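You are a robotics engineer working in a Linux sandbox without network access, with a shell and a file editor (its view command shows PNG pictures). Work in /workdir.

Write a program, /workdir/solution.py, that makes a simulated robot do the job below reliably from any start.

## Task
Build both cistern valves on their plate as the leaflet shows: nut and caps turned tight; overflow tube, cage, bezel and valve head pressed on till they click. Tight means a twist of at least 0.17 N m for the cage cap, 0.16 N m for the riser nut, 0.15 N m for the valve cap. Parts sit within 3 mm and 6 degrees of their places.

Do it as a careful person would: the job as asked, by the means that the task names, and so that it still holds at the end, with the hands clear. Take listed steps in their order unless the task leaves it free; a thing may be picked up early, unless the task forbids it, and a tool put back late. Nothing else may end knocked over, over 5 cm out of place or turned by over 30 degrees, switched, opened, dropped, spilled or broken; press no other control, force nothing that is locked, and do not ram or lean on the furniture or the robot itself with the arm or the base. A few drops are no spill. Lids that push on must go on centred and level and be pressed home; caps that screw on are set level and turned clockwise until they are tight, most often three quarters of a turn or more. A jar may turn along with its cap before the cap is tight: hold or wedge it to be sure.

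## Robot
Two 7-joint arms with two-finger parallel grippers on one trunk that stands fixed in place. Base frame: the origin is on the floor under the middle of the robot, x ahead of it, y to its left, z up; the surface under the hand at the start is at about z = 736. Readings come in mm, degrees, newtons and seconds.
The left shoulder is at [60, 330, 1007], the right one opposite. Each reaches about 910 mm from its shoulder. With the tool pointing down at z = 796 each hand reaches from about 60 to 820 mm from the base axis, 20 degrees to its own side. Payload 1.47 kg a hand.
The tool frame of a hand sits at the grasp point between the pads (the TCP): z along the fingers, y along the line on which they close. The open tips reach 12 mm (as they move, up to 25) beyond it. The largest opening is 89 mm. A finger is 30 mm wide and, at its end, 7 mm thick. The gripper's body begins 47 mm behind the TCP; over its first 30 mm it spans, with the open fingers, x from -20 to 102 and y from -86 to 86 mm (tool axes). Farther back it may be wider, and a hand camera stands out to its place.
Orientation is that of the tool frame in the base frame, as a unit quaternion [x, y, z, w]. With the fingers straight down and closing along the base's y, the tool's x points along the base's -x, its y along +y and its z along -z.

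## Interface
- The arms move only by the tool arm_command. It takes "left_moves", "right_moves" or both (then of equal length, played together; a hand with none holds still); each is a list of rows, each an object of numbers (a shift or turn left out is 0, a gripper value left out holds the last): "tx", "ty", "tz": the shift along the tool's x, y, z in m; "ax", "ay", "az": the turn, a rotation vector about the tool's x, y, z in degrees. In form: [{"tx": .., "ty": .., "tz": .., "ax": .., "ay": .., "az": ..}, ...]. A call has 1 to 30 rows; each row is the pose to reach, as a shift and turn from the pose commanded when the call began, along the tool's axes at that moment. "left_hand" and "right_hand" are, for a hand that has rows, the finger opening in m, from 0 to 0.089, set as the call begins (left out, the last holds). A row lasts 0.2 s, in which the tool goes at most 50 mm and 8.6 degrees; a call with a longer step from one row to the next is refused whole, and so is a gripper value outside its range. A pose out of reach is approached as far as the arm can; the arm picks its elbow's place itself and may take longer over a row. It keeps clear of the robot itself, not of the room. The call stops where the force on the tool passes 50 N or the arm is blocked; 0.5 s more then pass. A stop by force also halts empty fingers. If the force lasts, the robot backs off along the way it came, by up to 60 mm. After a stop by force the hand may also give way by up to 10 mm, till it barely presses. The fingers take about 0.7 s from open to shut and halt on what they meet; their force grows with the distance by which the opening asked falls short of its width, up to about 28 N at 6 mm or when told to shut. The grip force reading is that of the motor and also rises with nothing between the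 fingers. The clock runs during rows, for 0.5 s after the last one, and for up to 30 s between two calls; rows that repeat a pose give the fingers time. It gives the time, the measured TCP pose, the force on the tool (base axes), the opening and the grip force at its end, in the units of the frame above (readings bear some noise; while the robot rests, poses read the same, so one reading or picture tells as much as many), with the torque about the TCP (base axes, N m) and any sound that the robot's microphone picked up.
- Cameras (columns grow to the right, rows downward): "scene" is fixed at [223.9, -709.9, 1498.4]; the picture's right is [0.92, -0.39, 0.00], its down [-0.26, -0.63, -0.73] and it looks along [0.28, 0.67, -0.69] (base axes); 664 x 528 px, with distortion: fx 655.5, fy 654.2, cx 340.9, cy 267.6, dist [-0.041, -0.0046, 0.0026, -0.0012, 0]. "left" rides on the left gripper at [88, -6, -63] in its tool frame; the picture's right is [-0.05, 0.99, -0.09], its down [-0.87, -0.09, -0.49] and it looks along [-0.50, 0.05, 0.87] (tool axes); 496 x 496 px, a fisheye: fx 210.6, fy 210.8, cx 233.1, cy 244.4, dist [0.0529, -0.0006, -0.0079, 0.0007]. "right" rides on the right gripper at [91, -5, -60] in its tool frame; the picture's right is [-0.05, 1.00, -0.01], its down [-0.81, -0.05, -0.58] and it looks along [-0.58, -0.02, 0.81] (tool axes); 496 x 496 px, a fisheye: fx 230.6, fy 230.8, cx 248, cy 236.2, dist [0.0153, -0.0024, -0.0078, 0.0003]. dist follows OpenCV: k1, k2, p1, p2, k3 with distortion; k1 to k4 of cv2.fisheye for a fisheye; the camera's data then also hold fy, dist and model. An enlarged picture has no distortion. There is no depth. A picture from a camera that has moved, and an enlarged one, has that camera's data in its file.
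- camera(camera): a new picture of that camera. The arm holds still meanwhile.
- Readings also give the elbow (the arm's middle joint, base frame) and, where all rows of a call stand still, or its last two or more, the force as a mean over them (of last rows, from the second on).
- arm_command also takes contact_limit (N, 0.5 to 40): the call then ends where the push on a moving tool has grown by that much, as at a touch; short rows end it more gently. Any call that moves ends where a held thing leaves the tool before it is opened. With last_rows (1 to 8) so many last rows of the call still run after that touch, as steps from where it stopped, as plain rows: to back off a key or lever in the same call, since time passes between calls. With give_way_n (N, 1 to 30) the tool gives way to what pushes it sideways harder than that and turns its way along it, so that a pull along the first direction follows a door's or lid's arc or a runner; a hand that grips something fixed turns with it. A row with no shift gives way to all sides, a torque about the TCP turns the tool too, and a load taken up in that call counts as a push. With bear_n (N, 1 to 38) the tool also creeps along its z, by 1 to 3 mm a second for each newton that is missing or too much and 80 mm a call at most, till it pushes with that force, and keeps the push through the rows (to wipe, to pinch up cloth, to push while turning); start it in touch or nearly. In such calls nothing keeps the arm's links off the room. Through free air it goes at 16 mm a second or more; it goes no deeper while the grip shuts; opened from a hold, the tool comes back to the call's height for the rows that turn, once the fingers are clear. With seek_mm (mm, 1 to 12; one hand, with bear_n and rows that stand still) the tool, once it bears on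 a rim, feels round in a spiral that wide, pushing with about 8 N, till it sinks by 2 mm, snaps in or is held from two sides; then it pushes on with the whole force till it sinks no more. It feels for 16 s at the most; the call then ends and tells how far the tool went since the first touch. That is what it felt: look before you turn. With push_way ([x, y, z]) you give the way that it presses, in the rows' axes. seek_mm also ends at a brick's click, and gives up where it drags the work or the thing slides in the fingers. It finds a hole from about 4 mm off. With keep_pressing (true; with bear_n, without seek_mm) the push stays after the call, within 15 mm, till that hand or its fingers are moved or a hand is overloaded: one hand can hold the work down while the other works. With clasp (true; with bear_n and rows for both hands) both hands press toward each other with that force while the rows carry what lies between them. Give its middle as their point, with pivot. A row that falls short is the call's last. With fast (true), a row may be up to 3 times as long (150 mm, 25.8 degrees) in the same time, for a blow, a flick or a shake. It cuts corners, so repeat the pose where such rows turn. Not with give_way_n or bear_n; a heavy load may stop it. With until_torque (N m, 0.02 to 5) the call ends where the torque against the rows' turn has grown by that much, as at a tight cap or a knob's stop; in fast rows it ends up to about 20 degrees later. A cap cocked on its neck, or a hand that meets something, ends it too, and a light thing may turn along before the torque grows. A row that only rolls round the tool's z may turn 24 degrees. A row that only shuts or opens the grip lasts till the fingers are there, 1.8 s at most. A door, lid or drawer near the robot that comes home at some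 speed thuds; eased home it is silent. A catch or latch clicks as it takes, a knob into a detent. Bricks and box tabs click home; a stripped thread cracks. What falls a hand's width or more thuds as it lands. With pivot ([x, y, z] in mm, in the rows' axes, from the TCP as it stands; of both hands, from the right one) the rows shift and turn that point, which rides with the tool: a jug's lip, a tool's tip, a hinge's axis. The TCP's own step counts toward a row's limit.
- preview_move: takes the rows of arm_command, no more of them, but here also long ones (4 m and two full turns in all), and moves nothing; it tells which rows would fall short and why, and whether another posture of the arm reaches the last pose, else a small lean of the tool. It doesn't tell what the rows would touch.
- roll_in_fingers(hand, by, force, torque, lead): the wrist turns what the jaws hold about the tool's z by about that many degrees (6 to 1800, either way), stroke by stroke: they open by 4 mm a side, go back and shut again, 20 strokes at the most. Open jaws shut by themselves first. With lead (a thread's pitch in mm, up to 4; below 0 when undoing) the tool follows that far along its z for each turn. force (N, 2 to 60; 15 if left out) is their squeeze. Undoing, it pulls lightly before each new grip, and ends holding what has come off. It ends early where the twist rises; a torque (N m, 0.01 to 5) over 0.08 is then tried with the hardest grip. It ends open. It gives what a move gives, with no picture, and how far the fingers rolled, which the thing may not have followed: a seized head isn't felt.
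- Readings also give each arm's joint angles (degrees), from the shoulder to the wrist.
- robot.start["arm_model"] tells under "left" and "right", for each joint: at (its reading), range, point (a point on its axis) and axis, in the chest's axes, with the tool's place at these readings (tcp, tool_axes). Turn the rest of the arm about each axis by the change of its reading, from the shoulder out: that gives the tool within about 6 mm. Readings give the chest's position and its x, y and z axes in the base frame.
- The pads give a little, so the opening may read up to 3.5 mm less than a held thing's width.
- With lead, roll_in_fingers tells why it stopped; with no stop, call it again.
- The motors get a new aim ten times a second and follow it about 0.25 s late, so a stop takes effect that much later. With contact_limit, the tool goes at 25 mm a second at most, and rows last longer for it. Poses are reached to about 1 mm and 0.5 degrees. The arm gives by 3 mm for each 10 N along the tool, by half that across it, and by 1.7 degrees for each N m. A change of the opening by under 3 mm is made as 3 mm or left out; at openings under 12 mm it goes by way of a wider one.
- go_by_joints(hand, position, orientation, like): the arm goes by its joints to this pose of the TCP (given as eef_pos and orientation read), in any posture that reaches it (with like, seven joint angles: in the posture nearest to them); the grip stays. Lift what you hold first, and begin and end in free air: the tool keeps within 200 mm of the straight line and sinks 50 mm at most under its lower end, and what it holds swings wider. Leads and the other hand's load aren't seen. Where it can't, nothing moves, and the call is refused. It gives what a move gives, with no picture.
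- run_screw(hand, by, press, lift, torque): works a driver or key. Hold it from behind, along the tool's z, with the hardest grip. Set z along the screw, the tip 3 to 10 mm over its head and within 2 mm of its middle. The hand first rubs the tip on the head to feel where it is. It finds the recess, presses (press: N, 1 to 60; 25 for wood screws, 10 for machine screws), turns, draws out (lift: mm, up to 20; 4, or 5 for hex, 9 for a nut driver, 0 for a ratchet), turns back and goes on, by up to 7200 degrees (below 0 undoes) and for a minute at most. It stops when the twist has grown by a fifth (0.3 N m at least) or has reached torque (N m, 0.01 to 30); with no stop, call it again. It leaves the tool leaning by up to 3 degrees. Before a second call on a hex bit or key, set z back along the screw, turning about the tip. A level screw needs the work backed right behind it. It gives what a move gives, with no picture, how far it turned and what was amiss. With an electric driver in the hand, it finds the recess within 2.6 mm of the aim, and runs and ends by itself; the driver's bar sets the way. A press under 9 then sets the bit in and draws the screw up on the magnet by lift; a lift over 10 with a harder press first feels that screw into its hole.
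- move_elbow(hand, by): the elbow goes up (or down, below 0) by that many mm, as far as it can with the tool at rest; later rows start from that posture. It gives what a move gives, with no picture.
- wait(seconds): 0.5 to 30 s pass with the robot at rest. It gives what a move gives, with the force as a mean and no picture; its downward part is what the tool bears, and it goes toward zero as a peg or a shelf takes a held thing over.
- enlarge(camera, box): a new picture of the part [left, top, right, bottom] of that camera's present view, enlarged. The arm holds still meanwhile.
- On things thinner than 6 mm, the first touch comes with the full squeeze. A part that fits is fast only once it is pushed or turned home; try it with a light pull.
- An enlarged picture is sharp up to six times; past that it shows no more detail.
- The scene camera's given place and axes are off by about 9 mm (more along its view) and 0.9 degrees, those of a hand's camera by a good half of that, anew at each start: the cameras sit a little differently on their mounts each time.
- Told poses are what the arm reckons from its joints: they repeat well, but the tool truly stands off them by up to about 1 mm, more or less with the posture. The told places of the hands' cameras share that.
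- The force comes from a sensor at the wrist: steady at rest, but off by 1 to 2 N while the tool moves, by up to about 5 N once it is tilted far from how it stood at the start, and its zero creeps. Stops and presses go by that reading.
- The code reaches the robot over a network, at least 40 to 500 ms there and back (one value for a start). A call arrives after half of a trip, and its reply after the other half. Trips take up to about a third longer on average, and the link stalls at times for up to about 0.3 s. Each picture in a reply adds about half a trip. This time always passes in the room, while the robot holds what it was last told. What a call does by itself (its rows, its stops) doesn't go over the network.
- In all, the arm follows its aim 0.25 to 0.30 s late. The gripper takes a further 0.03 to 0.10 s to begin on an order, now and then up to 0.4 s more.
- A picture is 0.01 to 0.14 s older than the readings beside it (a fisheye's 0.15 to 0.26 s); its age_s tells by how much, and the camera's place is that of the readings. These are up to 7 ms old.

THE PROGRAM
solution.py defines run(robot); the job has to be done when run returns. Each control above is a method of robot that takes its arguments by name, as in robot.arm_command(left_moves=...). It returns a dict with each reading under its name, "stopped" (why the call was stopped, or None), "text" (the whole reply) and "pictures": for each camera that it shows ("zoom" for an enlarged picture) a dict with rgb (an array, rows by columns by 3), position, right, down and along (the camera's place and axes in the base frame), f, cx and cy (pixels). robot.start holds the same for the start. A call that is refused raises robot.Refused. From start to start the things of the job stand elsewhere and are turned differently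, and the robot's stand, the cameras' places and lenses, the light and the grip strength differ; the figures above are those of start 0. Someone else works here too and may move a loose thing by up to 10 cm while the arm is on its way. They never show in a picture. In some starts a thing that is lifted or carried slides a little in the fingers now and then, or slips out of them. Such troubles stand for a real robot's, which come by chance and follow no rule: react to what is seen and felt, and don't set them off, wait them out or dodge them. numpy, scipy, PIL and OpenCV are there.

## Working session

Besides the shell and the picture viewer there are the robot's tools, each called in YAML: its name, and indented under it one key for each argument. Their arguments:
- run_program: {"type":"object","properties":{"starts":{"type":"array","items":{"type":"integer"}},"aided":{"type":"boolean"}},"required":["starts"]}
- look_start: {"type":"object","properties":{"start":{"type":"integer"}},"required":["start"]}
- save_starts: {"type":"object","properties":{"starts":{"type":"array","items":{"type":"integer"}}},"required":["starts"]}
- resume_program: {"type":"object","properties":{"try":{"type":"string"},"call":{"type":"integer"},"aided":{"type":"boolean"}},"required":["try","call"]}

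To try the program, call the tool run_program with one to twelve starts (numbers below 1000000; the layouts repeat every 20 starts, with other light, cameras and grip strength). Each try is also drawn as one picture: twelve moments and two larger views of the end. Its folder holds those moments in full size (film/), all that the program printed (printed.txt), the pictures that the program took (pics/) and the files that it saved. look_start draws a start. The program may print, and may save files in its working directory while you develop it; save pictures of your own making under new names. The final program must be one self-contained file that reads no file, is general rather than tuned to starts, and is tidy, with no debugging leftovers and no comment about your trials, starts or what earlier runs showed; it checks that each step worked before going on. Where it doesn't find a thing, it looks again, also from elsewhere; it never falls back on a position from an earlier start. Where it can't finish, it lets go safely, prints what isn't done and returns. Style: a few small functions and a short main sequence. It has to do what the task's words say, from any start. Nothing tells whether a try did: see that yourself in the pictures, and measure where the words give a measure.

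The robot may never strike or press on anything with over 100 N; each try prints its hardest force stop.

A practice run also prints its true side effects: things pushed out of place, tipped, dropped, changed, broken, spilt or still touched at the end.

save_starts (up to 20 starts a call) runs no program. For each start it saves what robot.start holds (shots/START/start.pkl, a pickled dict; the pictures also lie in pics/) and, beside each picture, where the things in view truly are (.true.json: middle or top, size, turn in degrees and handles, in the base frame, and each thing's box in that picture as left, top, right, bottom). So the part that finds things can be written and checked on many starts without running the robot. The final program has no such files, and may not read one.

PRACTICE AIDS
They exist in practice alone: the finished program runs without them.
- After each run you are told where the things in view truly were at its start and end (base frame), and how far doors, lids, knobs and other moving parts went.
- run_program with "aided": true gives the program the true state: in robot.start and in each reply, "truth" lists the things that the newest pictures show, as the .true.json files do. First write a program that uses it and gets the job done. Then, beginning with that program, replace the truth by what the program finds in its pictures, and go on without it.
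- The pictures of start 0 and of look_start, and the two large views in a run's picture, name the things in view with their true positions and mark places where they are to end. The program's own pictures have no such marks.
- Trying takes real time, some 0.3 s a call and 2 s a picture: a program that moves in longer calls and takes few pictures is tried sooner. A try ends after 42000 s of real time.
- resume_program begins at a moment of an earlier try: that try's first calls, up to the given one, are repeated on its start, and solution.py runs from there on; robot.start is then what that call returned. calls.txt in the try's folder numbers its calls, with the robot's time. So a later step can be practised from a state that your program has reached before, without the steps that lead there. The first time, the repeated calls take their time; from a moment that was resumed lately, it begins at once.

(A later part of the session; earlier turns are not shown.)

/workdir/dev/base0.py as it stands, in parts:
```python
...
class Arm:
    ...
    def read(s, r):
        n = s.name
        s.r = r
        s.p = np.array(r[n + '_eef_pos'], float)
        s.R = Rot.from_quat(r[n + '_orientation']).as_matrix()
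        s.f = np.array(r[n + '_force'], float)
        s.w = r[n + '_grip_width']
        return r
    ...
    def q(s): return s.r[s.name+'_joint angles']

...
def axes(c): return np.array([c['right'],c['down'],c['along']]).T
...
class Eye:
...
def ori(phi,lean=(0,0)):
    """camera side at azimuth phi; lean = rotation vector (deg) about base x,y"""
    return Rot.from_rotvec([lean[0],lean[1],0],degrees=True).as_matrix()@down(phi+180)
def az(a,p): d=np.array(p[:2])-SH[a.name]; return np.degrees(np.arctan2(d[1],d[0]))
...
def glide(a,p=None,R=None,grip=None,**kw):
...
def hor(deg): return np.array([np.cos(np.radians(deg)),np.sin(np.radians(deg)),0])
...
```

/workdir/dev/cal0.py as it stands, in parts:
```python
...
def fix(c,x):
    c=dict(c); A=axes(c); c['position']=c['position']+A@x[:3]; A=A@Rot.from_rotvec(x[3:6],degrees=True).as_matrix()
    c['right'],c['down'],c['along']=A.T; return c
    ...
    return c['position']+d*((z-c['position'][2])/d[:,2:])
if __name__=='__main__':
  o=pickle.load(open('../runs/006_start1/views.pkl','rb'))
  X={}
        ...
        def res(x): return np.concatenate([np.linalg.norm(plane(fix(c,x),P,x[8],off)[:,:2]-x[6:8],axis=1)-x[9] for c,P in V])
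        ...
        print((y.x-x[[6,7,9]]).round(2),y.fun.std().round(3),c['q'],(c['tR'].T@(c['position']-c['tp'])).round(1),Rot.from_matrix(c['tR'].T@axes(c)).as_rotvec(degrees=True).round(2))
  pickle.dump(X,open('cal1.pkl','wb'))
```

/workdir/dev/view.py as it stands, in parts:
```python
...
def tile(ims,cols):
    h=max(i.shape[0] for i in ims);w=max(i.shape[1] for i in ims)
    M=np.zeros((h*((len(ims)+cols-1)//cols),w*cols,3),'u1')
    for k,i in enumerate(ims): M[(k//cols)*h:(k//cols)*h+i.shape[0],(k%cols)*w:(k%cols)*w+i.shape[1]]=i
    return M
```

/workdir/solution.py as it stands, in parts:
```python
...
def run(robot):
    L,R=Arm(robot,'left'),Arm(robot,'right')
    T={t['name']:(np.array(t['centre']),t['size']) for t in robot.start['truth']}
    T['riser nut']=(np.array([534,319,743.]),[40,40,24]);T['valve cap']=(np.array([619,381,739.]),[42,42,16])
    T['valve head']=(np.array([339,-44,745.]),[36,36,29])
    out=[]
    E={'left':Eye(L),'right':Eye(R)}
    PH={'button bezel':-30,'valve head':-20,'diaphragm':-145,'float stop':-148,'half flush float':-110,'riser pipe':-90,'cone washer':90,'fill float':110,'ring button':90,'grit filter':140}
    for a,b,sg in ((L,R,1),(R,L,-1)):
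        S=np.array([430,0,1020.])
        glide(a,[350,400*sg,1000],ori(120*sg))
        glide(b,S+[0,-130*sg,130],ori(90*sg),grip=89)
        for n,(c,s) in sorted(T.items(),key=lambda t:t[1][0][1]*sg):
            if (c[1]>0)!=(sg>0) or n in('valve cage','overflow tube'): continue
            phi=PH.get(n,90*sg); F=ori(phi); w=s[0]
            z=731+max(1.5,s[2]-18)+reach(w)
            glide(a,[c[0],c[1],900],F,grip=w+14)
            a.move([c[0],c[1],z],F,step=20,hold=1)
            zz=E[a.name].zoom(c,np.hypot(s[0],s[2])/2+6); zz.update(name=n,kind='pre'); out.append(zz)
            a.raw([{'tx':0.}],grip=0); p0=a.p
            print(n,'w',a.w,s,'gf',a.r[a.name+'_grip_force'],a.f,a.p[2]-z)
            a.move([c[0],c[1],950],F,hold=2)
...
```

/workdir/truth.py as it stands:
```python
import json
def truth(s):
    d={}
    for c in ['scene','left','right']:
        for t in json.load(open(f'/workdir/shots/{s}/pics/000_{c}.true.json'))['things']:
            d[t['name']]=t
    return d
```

View /tmp/a.png

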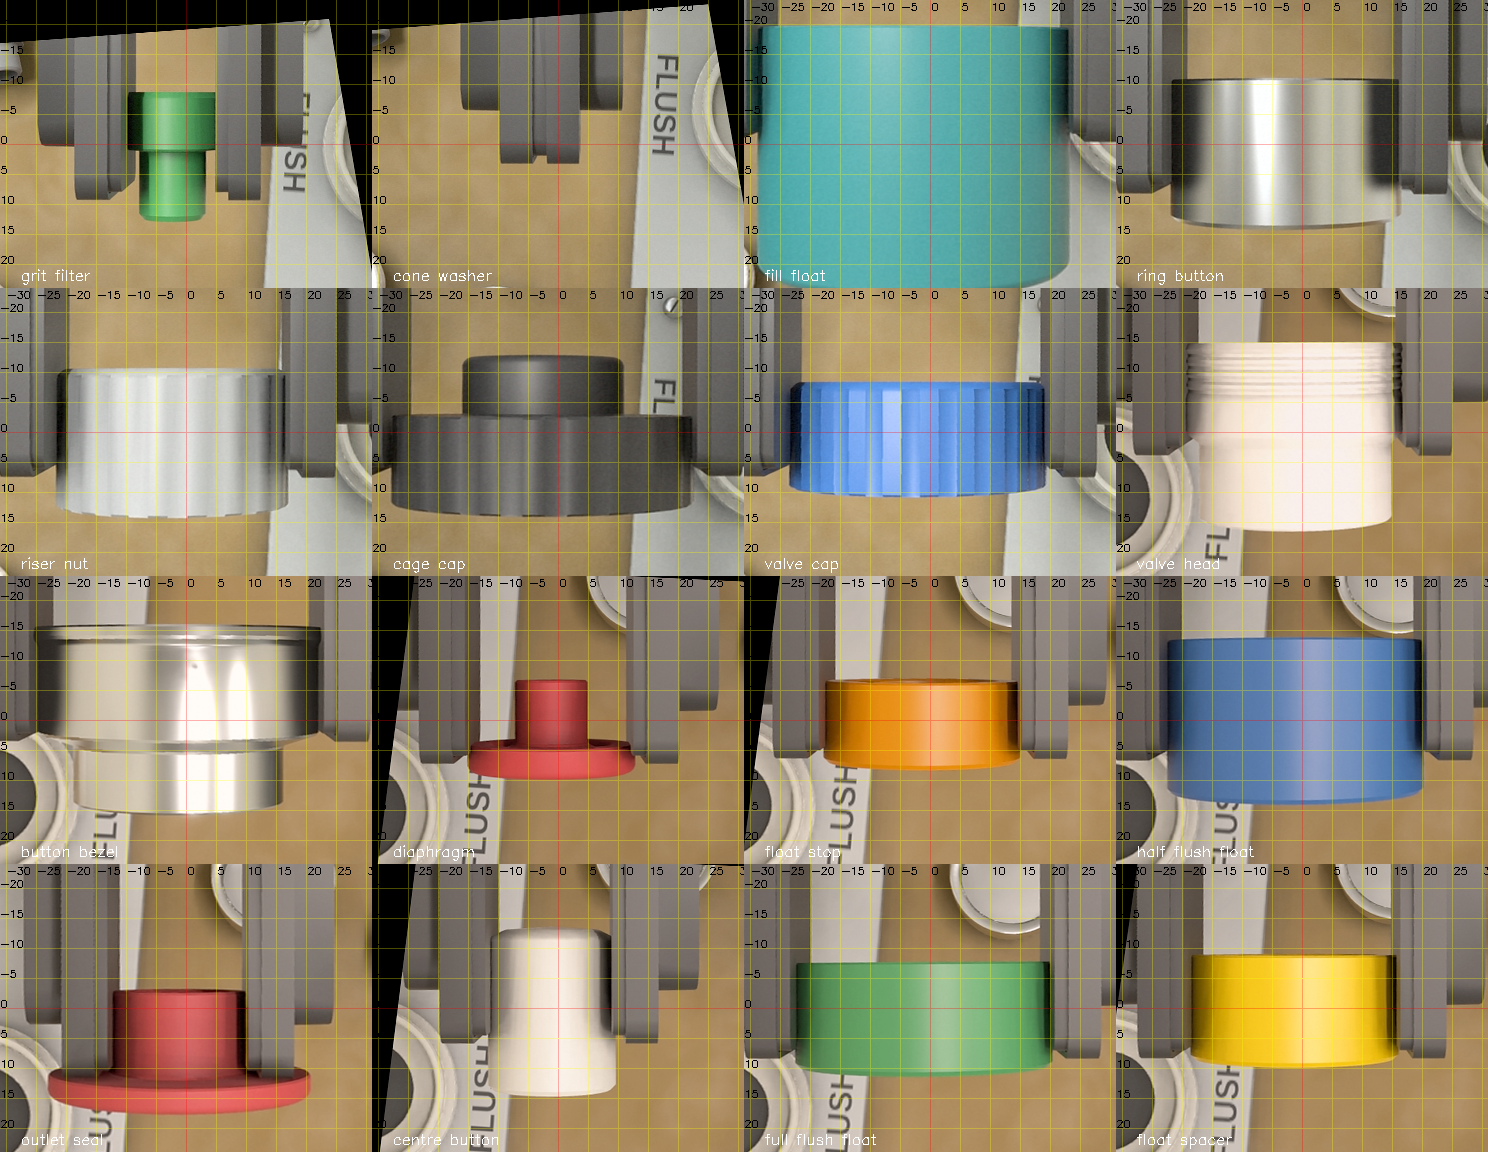

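View /tmp/b.png

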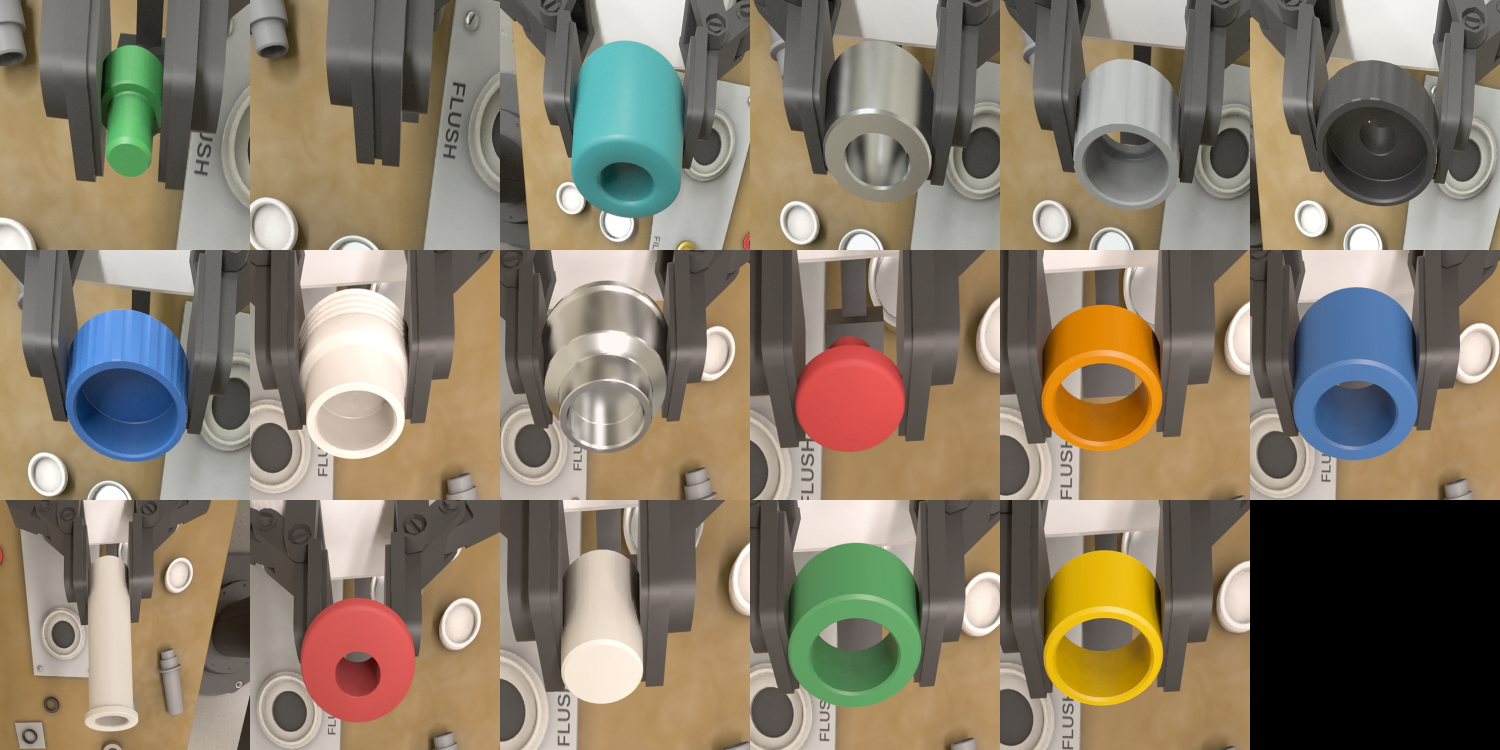

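View /tmp/c.png

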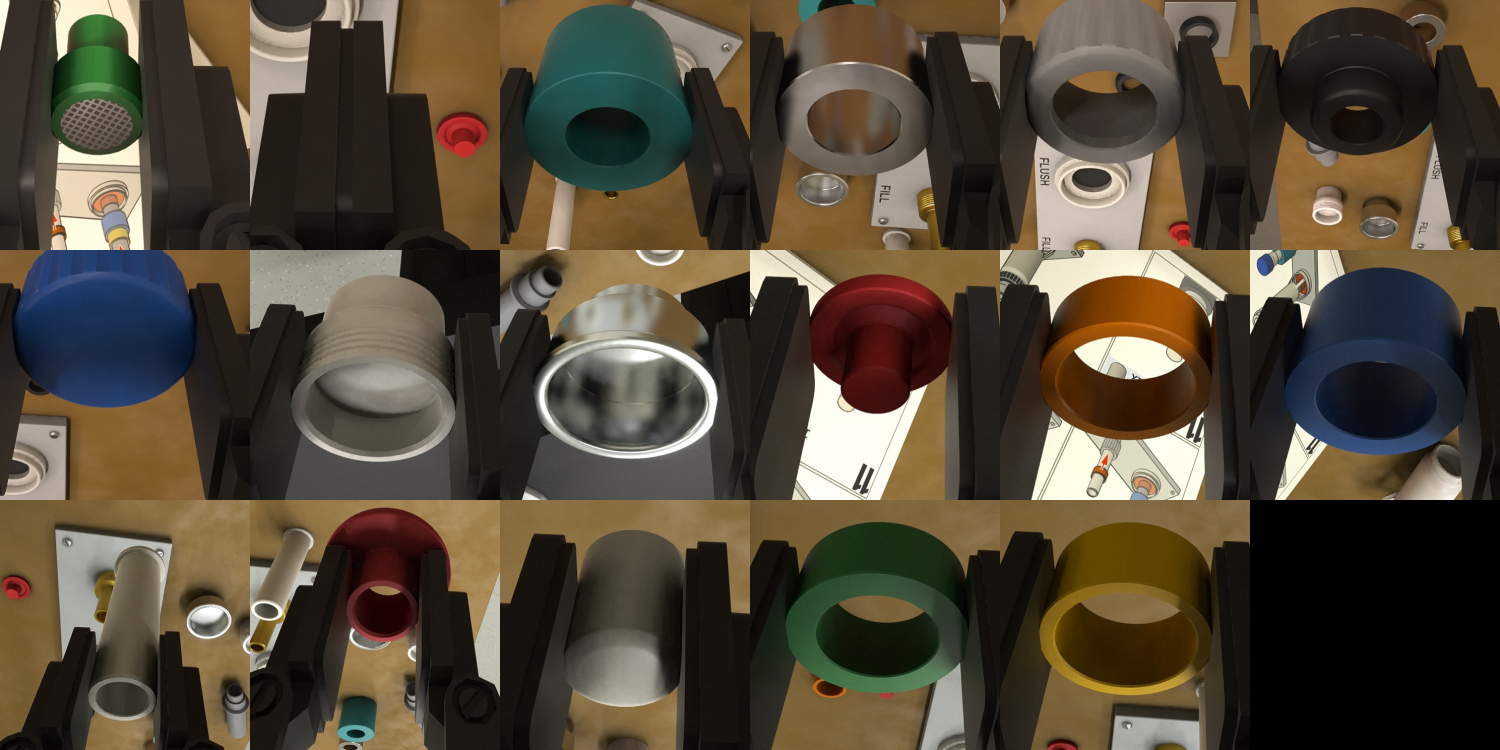

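```bash
cd /workdir/dev; cat > core0.py <<'EOF'
import numpy as np, cv2
from scipy.spatial.transform import Rotation as Rot
UP=np.array([0,0,1.])
def unit(v):
    v = np.asarray(v, float)
    return v / np.maximum(np.linalg.norm(v, axis=-1, keepdims=True), 1e-9)
def turn(v): return Rot.from_rotvec(v, degrees=True).as_matrix()
def frame(z,x):
    z=unit(z); y=unit(np.cross(z,x)); return np.array([np.cross(y,z),y,z]).T

class Shape:
    def __init__(self, *profiles):
        loops=[]
        for profile in profiles:
            P = np.array([p[:2] for p in profile], float); out=[]
            for a, b, c, p in zip(np.roll(P,1,0), P, np.roll(P,-1,0), profile):
                out += [b + p[2]*unit(a-b), b + p[2]*unit(c-b)] if len(p)>2 else [b]
            loops.append(np.array(out))
        self.corner=np.vstack(loops)
        self.side=np.vstack([np.roll(l,-1,0)-l for l in loops])
        self.after=unit(self.side)[:,::-1]*[1,-1]
        self.before=unit(np.vstack([l-np.roll(l,1,0) for l in loops]))[:,::-1]*[1,-1]
        self.radius,self.height=self.corner.max(0)
    def hidden(self,P,eye):
        d=unit(eye-P)[:,None]; P=P[:,None]
        (r0,z0),(dr,dz)=self.corner.T,self.side.T
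        dz=np.where(abs(dz)<1e-2,1e-2,dz); k=dr/dz
        r=r0+k*(P[...,2]-z0)
        a=d[...,0]**2+d[...,1]**2-(k*d[...,2])**2
        b=P[...,0]*d[...,0]+P[...,1]*d[...,1]-r*k*d[...,2]
        disc=b*b-a*(P[...,0]**2+P[...,1]**2-r*r)
        t=(-b+np.sqrt(abs(disc))*np.array([1,-1])[:,None,None])/(a+1e-12)
        u=(P[...,2]+t*d[...,2]-z0)/dz
        return ((disc>0)&(t>.3)&(u>0)&(u<1)).any((0,2))
    def outline(self,d,h,n=48):
        th=np.arange(n)*2*np.pi/n; c,s=np.cos(th),np.sin(th)
        r,z=self.corner.T[...,None]
        fa,fb=[m[:,:1]*(d*c-r)+m[:,1:]*(h-z)>0 for m in (self.before,self.after)]
        i,j=np.nonzero((fa|fb)&(r>0))
        P=np.c_[r[i,0]*c[j],r[i,0]*s[j],z[i,0]]; T=np.c_[-s[j],c[j],0*j]; rim=(fa^fb)[i,j]
        L=np.linalg.norm(self.side,axis=1); cnt=np.where(self.after[:,0]>.3,(L*n/120).astype(int),0)
        i=np.repeat(np.arange(len(L)),cnt); u=np.concatenate([(np.arange(k)+.5)/max(k,1) for k in cnt])
        r,z=(self.corner[i]+u[:,None]*self.side[i]).T
        c=(r-self.after[i,1]/self.after[i,0]*(h-z))/max(d,1e-6); ok=abs(c)<1
        r,z,c,(dr,dz)=r[ok],z[ok],c[ok],self.side[i[ok]].T
        for s in (np.sqrt(1-c*c),-np.sqrt(1-c*c)):
            P=np.r_[P,np.c_[r*c,r*s,z]]; T=np.r_[T,unit(np.c_[dr*c,dr*s,dz])]; rim=np.r_[rim,np.ones(len(c),bool)]
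        ok=~self.hidden(P,np.array([d,0,h]))
        return P[ok],T[ok],rim[ok]

class Body:
    def __init__(self,shape,foot,axis=UP,scale=1.): self.shape,self.foot,self.axis,self.scale=shape,np.array(foot,float),unit(axis),scale
    def outline(self,eye,n=48):
        F=frame(self.axis,eye-self.foot+1e-6); d,_,h=(eye-self.foot)@F/self.scale
        P,T,rim=self.shape.outline(d,h,n)
        P=self.foot+self.scale*P@F.T; T=T@F.T
        return P,T,unit(np.cross(P-eye,T)),rim

class View:
    def __init__(self,c):
        self.eye=np.array(c['position']); self.axes=np.array([c['right'],c['down'],c['along']]).T
        self.f=c['f']; self.c=np.array([c['cx'],c['cy']])-.5; self.rgb=c['rgb']
        self.img=cv2.GaussianBlur(c['rgb'].astype('f'),(0,0),.8)
    def project(self,P):
        X=(P-self.eye)@self.axes; return X[...,:2]/X[...,2:]*self.f+self.c
    def sample(self,P):
        return cv2.remap(self.img,self.project(P).astype('f'),None,cv2.INTER_LINEAR,borderValue=(np.nan,)*3)
    def edges(self,P,T,N,span):
        px=np.median((P-self.eye)@self.axes[:,2])/self.f
        step=max(span/8,.6*px); t=np.arange(-9,10)*step
        Q=P[:,None]+t[:,None]*N[:,None]
        v=sum(self.sample(Q+k*T[:,None]) for k in (-.6,0,.6))/3
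        g=np.nan_to_num(np.linalg.norm(v[:,2:]-v[:,:-2],axis=2)/(v.mean((1,2))[:,None]+25))
        a,b,c=g[:,:-2],g[:,1:-1],g[:,2:]
        k=(((b>=a)&(b>=c))*b*np.exp(-.5*(t[2:-2]/span/.7)**2)).argmax(1); i=np.arange(len(P))
        a,b,c=a[i,k],b[i,k],c[i,k]
        return t[2:-2][k]+step*np.clip(.5*(c-a)/(2*b-a-c+1e-9),-1,1),b*(b>=np.maximum(a,c))

def fit(body,views,sig,spans=(3,2,1.2,.8,.5,.5)):
    b=Body(body.shape,body.foot,body.axis,body.scale); tot=np.zeros(7); sig=np.array(sig,float)+1e-6
    for span in spans:
        H=np.diag(1/sig**2); g=-tot/sig**2
        for v in views:
            P,T,N,rim=b.outline(v.eye); t,e=v.edges(P,T,N,span)
            w=np.minimum(e/.08,1)**2*np.where(rim,1,.15)/(1+(t/span*3)**2)**2/.5**2
            J=np.c_[N,np.radians(np.cross(P-b.foot,N)),((P-b.foot)*N).sum(1)]
            H+=J.T*w@J; g+=J.T@(w*t)
        x=np.linalg.solve(H,g); tot+=x
        b=Body(b.shape,b.foot+x[:3],turn(x[3:6])@b.axis,b.scale*(1+x[6]))
    return b
def draw(v,bodies,k=1):
    im=cv2.resize((255*(v.rgb[...,::-1]/255)**.7).astype('u1'),None,fx=k,fy=k,interpolation=cv2.INTER_AREA if k<1 else cv2.INTER_CUBIC)
    for b in bodies:
        P,T,N,rim=b.outline(v.eye)
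        for u,r in zip((v.project(P)+.5)*k-.5,rim): cv2.circle(im,tuple((u*16).astype(int)),12,(0,255,0) if r else (255,0,255),-1,cv2.LINE_AA,4)
    return im
EOF
cat > prof0.py <<'EOF'
def ring(a,b,h,c=.8): return [[(a,0,c),(b,0,c),(b,h,c),(a,h,c)]]
PROF={
'grit filter':[[(0,0),(5.8,0,.8),(5.8,11.3),(8.1,11.3,.6),(8.1,21,.6),(0,21)]],
'fill float':ring(13,26,40.3,1.2),
'ring button':ring(11.5,19.3,23),
'riser nut':[[(16,0,.8),(19.6,0,.5),(19.6,23,1),(13,23,.6),(13,19,.5),(16,19)]],
'cage cap':[[(21,0,.8),(25,0,.5),(25,14.3,.6),(13.5,14.3),(13.5,24,1),(7,24,.5),(7,11,.3),(21,11)]],
'valve cap':[[(18.5,0,.8),(22,0,.5),(22,17,.8),(0,17),(0,14),(18.5,14)]],
'valve head':[[(13,0,.8),(16.2,0,.5),(16.2,14),(18,16),(18,30,.6),(14.7,30,.8),(14.7,17),(0,17),(0,13),(13,13)]],
'button bezel':[[(14.5,0,.8),(17.5,0,.5),(17.5,10),(23.2,12.5),(23.2,26),(23.7,26),(23.7,29,.8),(20.5,29,.8),(20.5,14),(14.5,14)]],
'diaphragm':[[(0,0),(14.5,0,.8),(14.5,4,.8),(6,4),(6,15.3,.5),(0,15.3)]],
'float stop':ring(13,16.4,13.3),
'half flush float':ring(14.5,21.2,25),
'full flush float':ring(14.5,21.2,17.2),
'float spacer':ring(14.5,17.3,17.2),
'outlet seal':[[(10.5,0,.3),(28,0,.8),(28,3.8,.8),(14.5,3.8),(14.5,17.2,.5),(10.5,17.2,1)]],
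'centre button':[[(0,0),(10.5,0,.8),(10.5,26.3,1.5),(0,26.3)]],
'cone washer':[[(10.2,0,.5),(14.5,0,.3),(14.5,3),(12.5,7.7),(10.2,7.7,.3)]],
'riser pipe':[[(10.2,0,.8),(14.8,0,.4),(14.8,3,.4),(12,3),(12,90.4,.6),(10.2,90.4,.3)]],
'overflow tube':[[(7,0,.3),(9.7,0,.8),(9.7,11),(13.4,11,.4),(13.4,23),(18.3,23,.4),(18.3,26,.4),(13.4,26),(13.4,104,.8),(11.5,104,.3),(11.5,14),(7,14)]],
'valve cage':[[(34,0,.8),(37.5,0,.4),(37.5,12,.4),(34,12,.4)],[(22.5,40,.3),(25,40,.4),(25,100),(20.5,106),(20.5,117.3,.6),(17.5,117.3,.4),(17.5,104),(22.5,98)]],
'seat':[[(19.2,0),(37,0),(37,5,.8),(33,5),(33,16,.8),(29.5,16,.8),(29.5,6),(19.2,6,.3)]],
'inlet':[[(0,0),(15.3,0),(15.3,17,.8),(9.3,17),(9.3,50,.8),(6.8,50,.6),(6.8,30),(0,30)]],
}
EOF
cat > fitprof.py <<'EOF'
import sys; sys.path.insert(0,'..')
from cal0 import fix,pickle,tile
from core0 import *
from prof0 import PROF
from truth import truth
X=pickle.load(open('cal1.pkl','rb'))
o=[fix(c,X[c['arm']]) for c in pickle.load(open('../runs/006_start1/views.pkl','rb'))]
o2=[fix(c,X[c['arm']]) for c in pickle.load(open('../runs/007_start1/views.pkl','rb'))]
T={n:(t['centre'],t['yaw'],t['tilt']) for n,t in truth(1).items()}
T.update({'riser nut':([534,319,0],0,0),'valve cap':([619,381,0],0,0),'valve head':([339,-44,0],0,0),'seat':([513,18.5,0],0,0),'inlet':([517,-112,0],0,0)})
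def groups(n):
    S=Shape(*PROF[n]); c=np.array(T[n][0],float)
    V=[View(v) for v in o if v['name']==n and (n not in('seat','inlet') or v['arm']=='right')]
    if T[n][2]:
        ax=unit({'overflow tube':[-.1,1,-.07],'valve cage':[-.75,-.65,-.2]}[n])
        best=None
        for yaw in range(-30,31,6):
            a=turn(UP*yaw)@ax; b=fit(Body(S,c-a*S.height/2,a),V,[5,5,5,10,10,10,0],(6,6,4,4,3,2,1.5,1,1))
            sc=sum((np.abs(v.edges(*b.outline(v.eye)[:3],1.5)[0])<.6).sum() for v in V)
            if best is None or sc>best[0]: best=(sc,b)
        b=best[1]
    else: b=fit(Body(S,[c[0],c[1],741 if n in('seat','inlet') else 731]),V,[5,5,1,0,0,0,0],(6,6,5,4,3,2,1.5,1,1))
    G=[[b,V,[2,2,2,3,3,3,0] if T[n][2] else [2,2,2,0,0,0,0]]]
    for v in o2:
        if v['name']==n and v['kind']!='pre' and n not in ('cone washer','outlet seal','diaphragm'):
            p,R=(v['tp'],v['tR']) if v['kind']=='own' else (v['hp'],v['hR'])
            d=[u['d'] for u in o2 if u['name']==n and 'd' in u][0]
            V=[View(v)]
            G.append([fit(Body(S,p+R[:,2]*(d+S.height/2)-(0 if v['kind']=='own' else 2)*R[:,1],-R[:,2]),V,[1,1,1,1,1,1,0],(4,3,3,2,1.5,1,1)),V,[2,2,2,2,2,2,0]])
    return G
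def params(prof):
    keys=[]
    for a,l in enumerate(prof):
        for i,p in enumerate(l):
            for k in ((('r',p[0]),('z',p[1]))+((('c',a,i),) if len(p)>2 else ())):
                if k not in keys and (k[0]=='c' or k[1]!=0): keys.append(k)
    x=np.array([k[1] if k[0]!='c' else prof[k[1]][k[2]][2] for k in keys],float)
    def build(x):
        d=dict(zip(keys,map(float,x)))
        return [[(d.get(('r',p[0]),0),d.get(('z',p[1]),0))+((max(.05,d['c',a,i]),) if len(p)>2 else ()) for i,p in enumerate(l)] for a,l in enumerate(prof)]
    return keys,x,build
def refine(n):
    G=groups(n); keys,x0,build=params(PROF[n]); x=x0.copy()
    sp=np.array([.4 if k[0]=='c' else 1.5 for k in keys])
    for span in (2,2,1.5,1.5,1,1,.7,.7,.5,.5,.5):
        S=Shape(*build(x)); D=[(Shape(*build(x+1e-3*e)).corner-S.corner)/1e-3 for e in np.eye(len(x))]
        nxt=np.array([np.linalg.norm(S.corner-(c+s),axis=1).argmin() for c,s in zip(S.corner,S.side)])
        nv=sum(len(g[1]) for g in G); m=len(x)+6*len(G)+3*nv
        sig=np.concatenate([sp]+[np.array(g[2][:6])+1e-6 for g in G]+[np.full(3*nv,.15)]); H=np.diag(1/sig**2); gr=np.zeros(m); gr[:len(x)]=(x0-x)/sp**2
        iv=len(x)+6*len(G); R=[]
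        for gi,g in enumerate(G):
            b=g[0]; b.shape=S
            for v in g[1]:
                v.sh=getattr(v,'sh',np.zeros(3)); gr[iv:iv+3]-=v.sh/.15**2
                P,Tn,N,rim=b.outline(v.eye); t,e=v.edges(P,Tn,N,span)
                w=np.minimum(e/.08,1)**2*np.where(rim,1,.3)/(1+(t/span*3)**2)**2/.3**2
                z=(P-b.foot)@b.axis; rad=P-b.foot-z[:,None]*b.axis; q=np.c_[np.linalg.norm(rad,axis=1),z]
                u=np.clip(((q[:,None]-S.corner)*S.side).sum(2)/(S.side**2).sum(1),0,1)
                i=np.linalg.norm(S.corner+u[...,None]*S.side-q[:,None],axis=2).argmin(1); u=u[np.arange(len(i)),i][:,None]
                nn=np.c_[(unit(rad)*N).sum(1),N@b.axis]
                J=np.zeros((len(P),m))
                for k,d in enumerate(D): J[:,k]=((d[i]*(1-u)+d[nxt[i]]*u)*nn).sum(1)
                J[:,len(x)+6*gi:len(x)+6*gi+6]=np.c_[N,np.radians(np.cross(P-b.foot,N))]; J[:,iv:iv+3]=N; iv+=3
                H+=J.T*w@J; gr+=J.T@(w*t); R.append(np.median(abs(t[rim&(e>.05)])))
        d=np.linalg.solve(H,gr); x+=d[:len(x)]; iv=len(x)+6*len(G)
        x=np.array([max(v,.06) if k[0]=='c' else v for k,v in zip(keys,x)])
        for gi,g in enumerate(G):
            e=d[len(x)+6*gi:][:6]; g[0]=Body(S,g[0].foot+e[:3],turn(e[3:])@g[0].axis)
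            for v in g[1]: v.sh=v.sh+d[iv:iv+3]; v.eye=v.eye-d[iv:iv+3]; iv+=3
    return G,build(x.round(2)),R
if __name__=='__main__':
    ims=[];res={}
    for n in (sys.argv[1:] or PROF):
        G,p,R=refine(n); res[n]=p
        print(repr(n)+':',str(p).replace(' ','')+',  #',G[0][0].foot.round(1),np.round(np.mean(R),2))
        ims+=[draw(v,[g[0]],.5) for g in G for v in g[1][:(6 if len(G)==1 else 3)]]
    for k in range(0,len(ims),36): cv2.imwrite(f'/tmp/f{k//36}.png',tile(ims[k:k+36],6))
EOF
time python3 fitprof.py
```

```text
'grit filter': [[(0,0),(5.54,0,0.89),(5.54,11.44),(8.07,11.44,0.53),(8.07,20.26,0.06),(0,20.26)]],  # [707.3 113.4 728.3] 0.04
'fill float': [[(13.01,0,1.43),(25.94,0,1.48),(25.94,39.95,0.06),(13.01,39.95,0.07)]],  # [424.  132.2 728.7] 0.04
'ring button': [[(11.14,0,0.77),(19.19,0,0.75),(19.19,22.74,0.06),(11.14,22.74,0.08)]],  # [439.3 221.4 728.4] 0.05
'riser nut': [[(15.88,0,0.75),(19.25,0,0.27),(19.25,22.84,0.62),(13.15,22.84,0.43),(13.15,19.5,0.57),(15.88,19.5)]],  # [533.8 319.6 731.7] 0.18
'cage cap': [[(21.66,0,0.91),(24.95,0,0.19),(24.95,14.52,0.14),(13.42,14.52),(13.42,23.93,0.55),(7.76,23.93,0.08),(7.76,11.13,0.06),(21.66,11.13)]],  # [385.7 331.3 728.4] 0.07
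'valve cap': [[(18.32,0,0.72),(21.74,0,0.17),(21.74,17.25,0.74),(0,17.25),(0,13.6),(18.32,13.6)]],  # [621.3 383.3 731.8] 0.21
'valve head': [[(12.79,0,0.71),(16.03,0,0.11),(16.03,13.03),(17.53,16.03),(17.53,29.21,0.06),(15.16,29.21,0.72),(15.16,17.24),(0,17.24),(0,13.04),(12.79,13.04)]],  # [336.6 -48.1 731.2] 0.16
'button bezel': [[(14.73,0,0.06),(17.33,0,0.37),(17.33,9.29),(23.05,11.53),(23.05,26.35),(23.74,26.35),(23.74,28.53,0.06),(20.48,28.53,0.12),(20.48,12.54),(14.73,12.54)]],  # [399.1 -73.9 732.1] 0.09
'diaphragm': [[(0,0),(14.46,0,1.21),(14.46,1.38,0.06),(6.15,1.38),(6.15,12.16,0.15),(0,12.16)]],  # [606.6 -85.7 733.4] 0.05
'float stop': [[(13.08,0,0.81),(16.62,0,0.78),(16.62,13.71,0.34),(13.08,13.71,0.36)]],  # [663.4 -91.6 727.8] 0.09
'half flush float': [[(14.0,0,0.17),(21.17,0,0.11),(21.17,24.15,0.06),(14.0,24.15,0.06)]],  # [ 667.9 -174.7  731.4] 0.04
'full flush float': [[(14.02,0,0.08),(21.14,0,0.06),(21.14,16.29,0.12),(14.02,16.29,0.14)]],  # [ 596.7 -430.2  731.5] 0.04
'float spacer': [[(14.0,0,0.82),(17.28,0,0.77),(17.28,17.03,0.08),(14.0,17.03,0.13)]],  # [ 527.4 -521.   730.9] 0.03
'outlet seal': [[(11.08,0,0.1),(27.74,0,1.25),(27.74,2.1,0.08),(14.26,2.1),(14.26,15.46,0.11),(11.08,15.46,0.86)]],  # [ 368.6 -339.6  732.5] 0.07
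'centre button': [[(0,0),(10.54,0,0.12),(10.54,25.58,1.32),(0,25.58)]],  # [ 321.1 -423.6  731.6] 0.04
'cone washer': [[(9.27,0,0.55),(14.39,0,0.09),(14.39,5.47),(13.13,7.53),(9.27,7.53,0.07)]],  # [548.5 130.6 728.7] 0.05
'riser pipe': [[(9.12,0,0.87),(14.78,0,0.21),(14.78,3.14,0.06),(12.31,3.14),(12.31,89.93,0.74),(9.12,89.93,0.17)]],  # [ 471.6 -190.3  731.7] 0.07
'overflow tube': [[(7.0,0,0.3),(10.55,0,0.69),(10.55,11.81),(13.51,11.81,0.1),(13.51,23.0),(18.28,23.0,0.44),(18.28,26.53,0.06),(13.51,26.53),(13.51,103.89,1.04),(11.52,103.89,0.08),(11.52,14.0),(7.0,14.0)]],  # [345.   46.3 748.4] 0.05
'valve cage': [[(34.07,0,0.74),(37.39,0,0.46),(37.39,12.1,0.22),(34.07,12.1,0.48)],[(22.5,39.88,0.3),(24.74,39.88,0.4),(24.74,99.89),(20.39,105.86),(20.39,117.18,0.66),(17.82,117.18,0.38),(17.82,104.18),(22.5,98.0)]],  # [833.9 230.2 775.7] 0.45
'seat': [[(19.32,0),(35.74,0),(35.74,7.06,0.06),(32.27,7.06),(32.27,15.1,1.02),(29.06,15.1,1.8),(29.06,5.27),(19.32,5.27,0.06)]],  # [512.   19.9 742. ] 0.12
'inlet': [[(0,0),(15.37,0),(15.37,16.7,0.71),(9.32,16.7),(9.32,50.36,0.94),(6.82,50.36,0.5),(6.82,29.54),(0,29.54)]],  # [ 517.2 -111.7  740.9] 0.24
real	0m10.184s
user	0m11.329s
sys	0m0.526s
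```

View /tmp/f0.png

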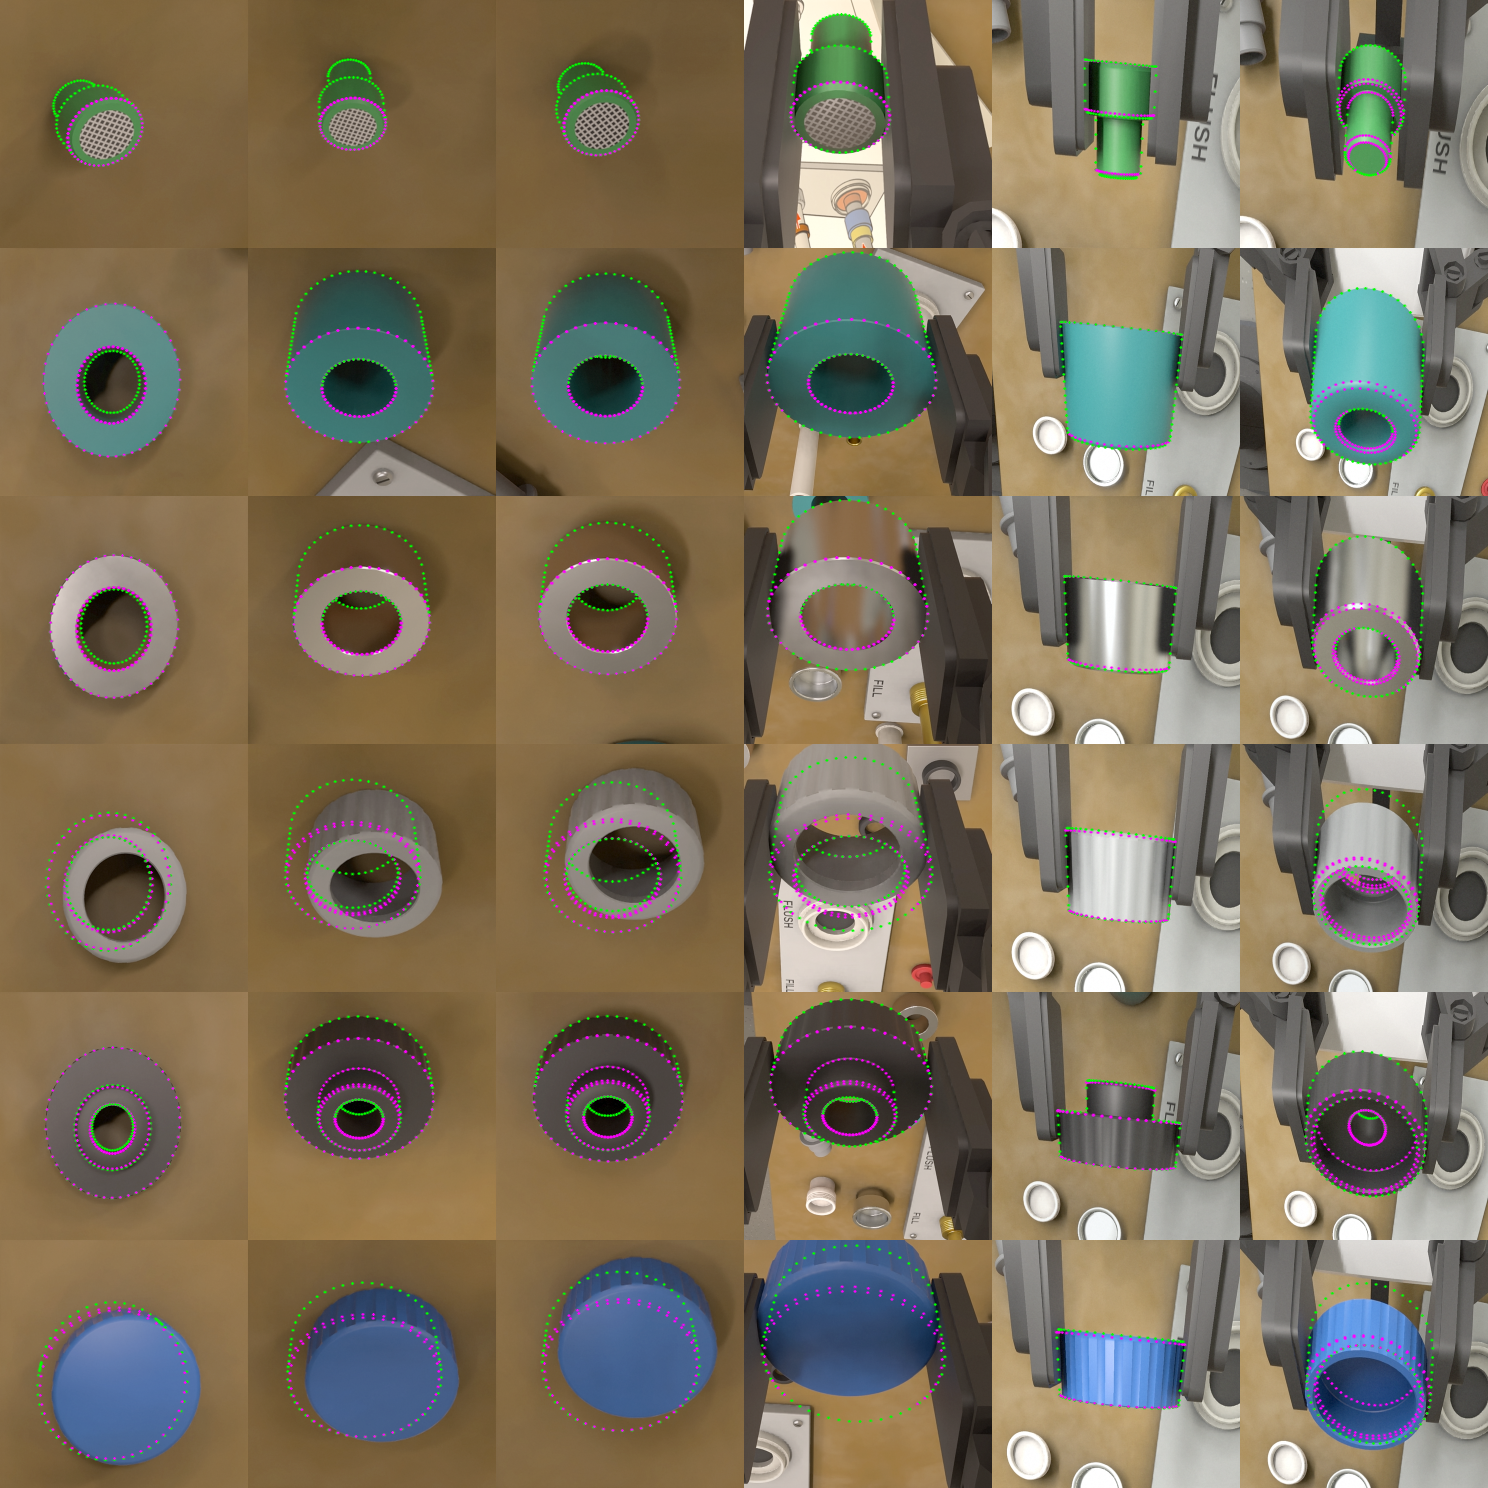

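View /tmp/f2.png

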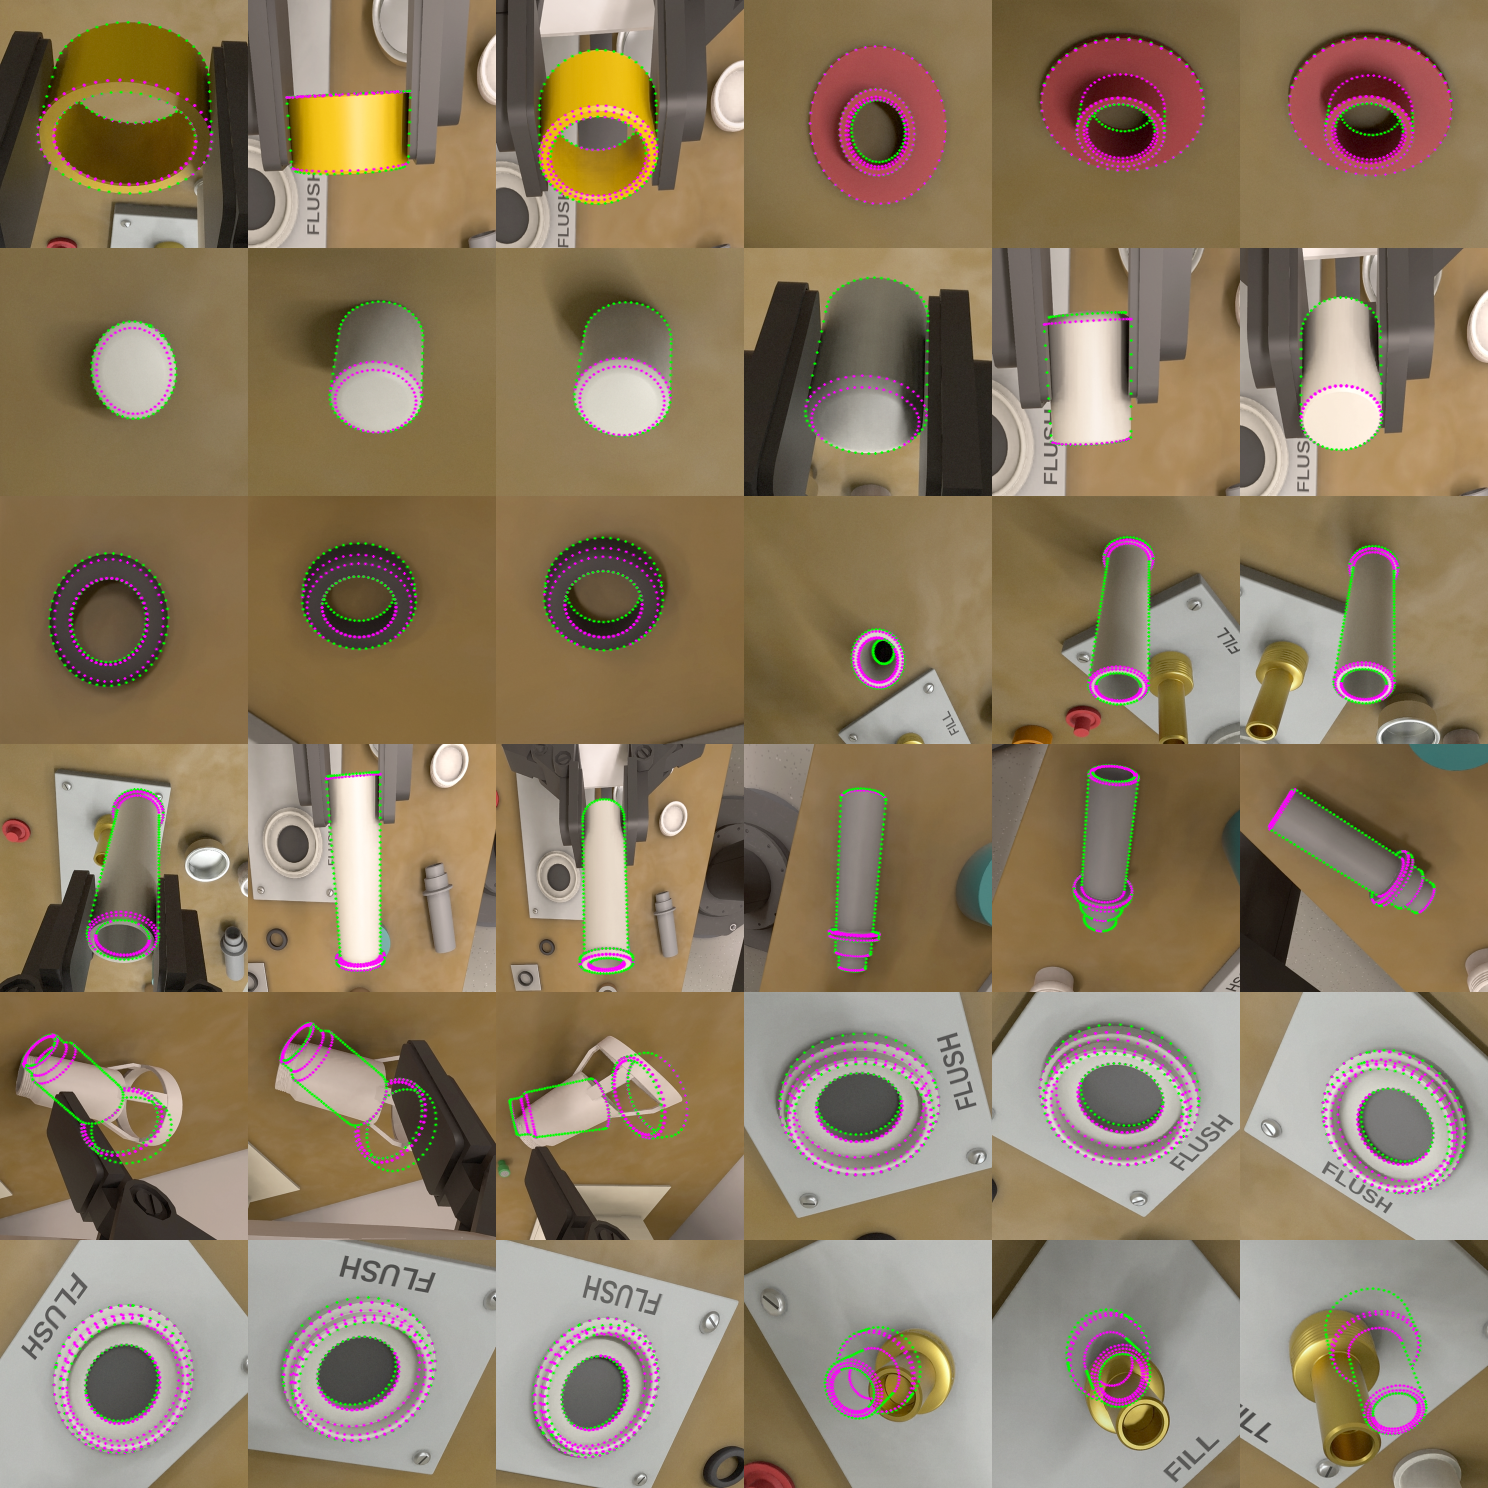

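```bash
cd /workdir; cat dev/base0.py - > solution.py <<'EOF'
def run(robot):
    L,R=Arm(robot,'left'),Arm(robot,'right')
    out=[]
    glide(R,[400,-450,1100],ori(-150))
    for a,sg in ((L,1),(R,-1)):
        e=Eye(a)
        for x,y in ((380,130),(640,130),(640,450),(380,450)):
            C=np.array([x,y*sg,1160.]); phi=az(a,C)+150*sg
            F=ori(phi,hor(phi+90)*-16)
            glide(a,C-F@e.p,F); a.read(robot.wait(seconds=.5))
            tiles=[]
            for u in (-165,-55,55):
                for v in (-175,-60):
                    b=[e.c['cx']+u-3,e.c['cy']+v,e.c['cx']+u+113,e.c['cy']+v+116]
                    tiles.append(robot.enlarge(camera=a.name,box=[int(t) for t in b])['pictures']['zoom'])
            out.append(dict(arm=a.name,tp=a.p,tR=a.R,tiles=tiles,q=a.q))
        if sg>0:
            glide(a,[480,130,1050],ori(125,hor(215)*20))
            out.append(dict(leaf=robot.enlarge(camera='left',box=[120,90,370,340])['pictures']['zoom']))
        glide(a,[400,450*sg,1100],ori(150*sg))
    pickle.dump(out,open('survey.pkl','wb'))
EOF
```

```text
(no output)
```

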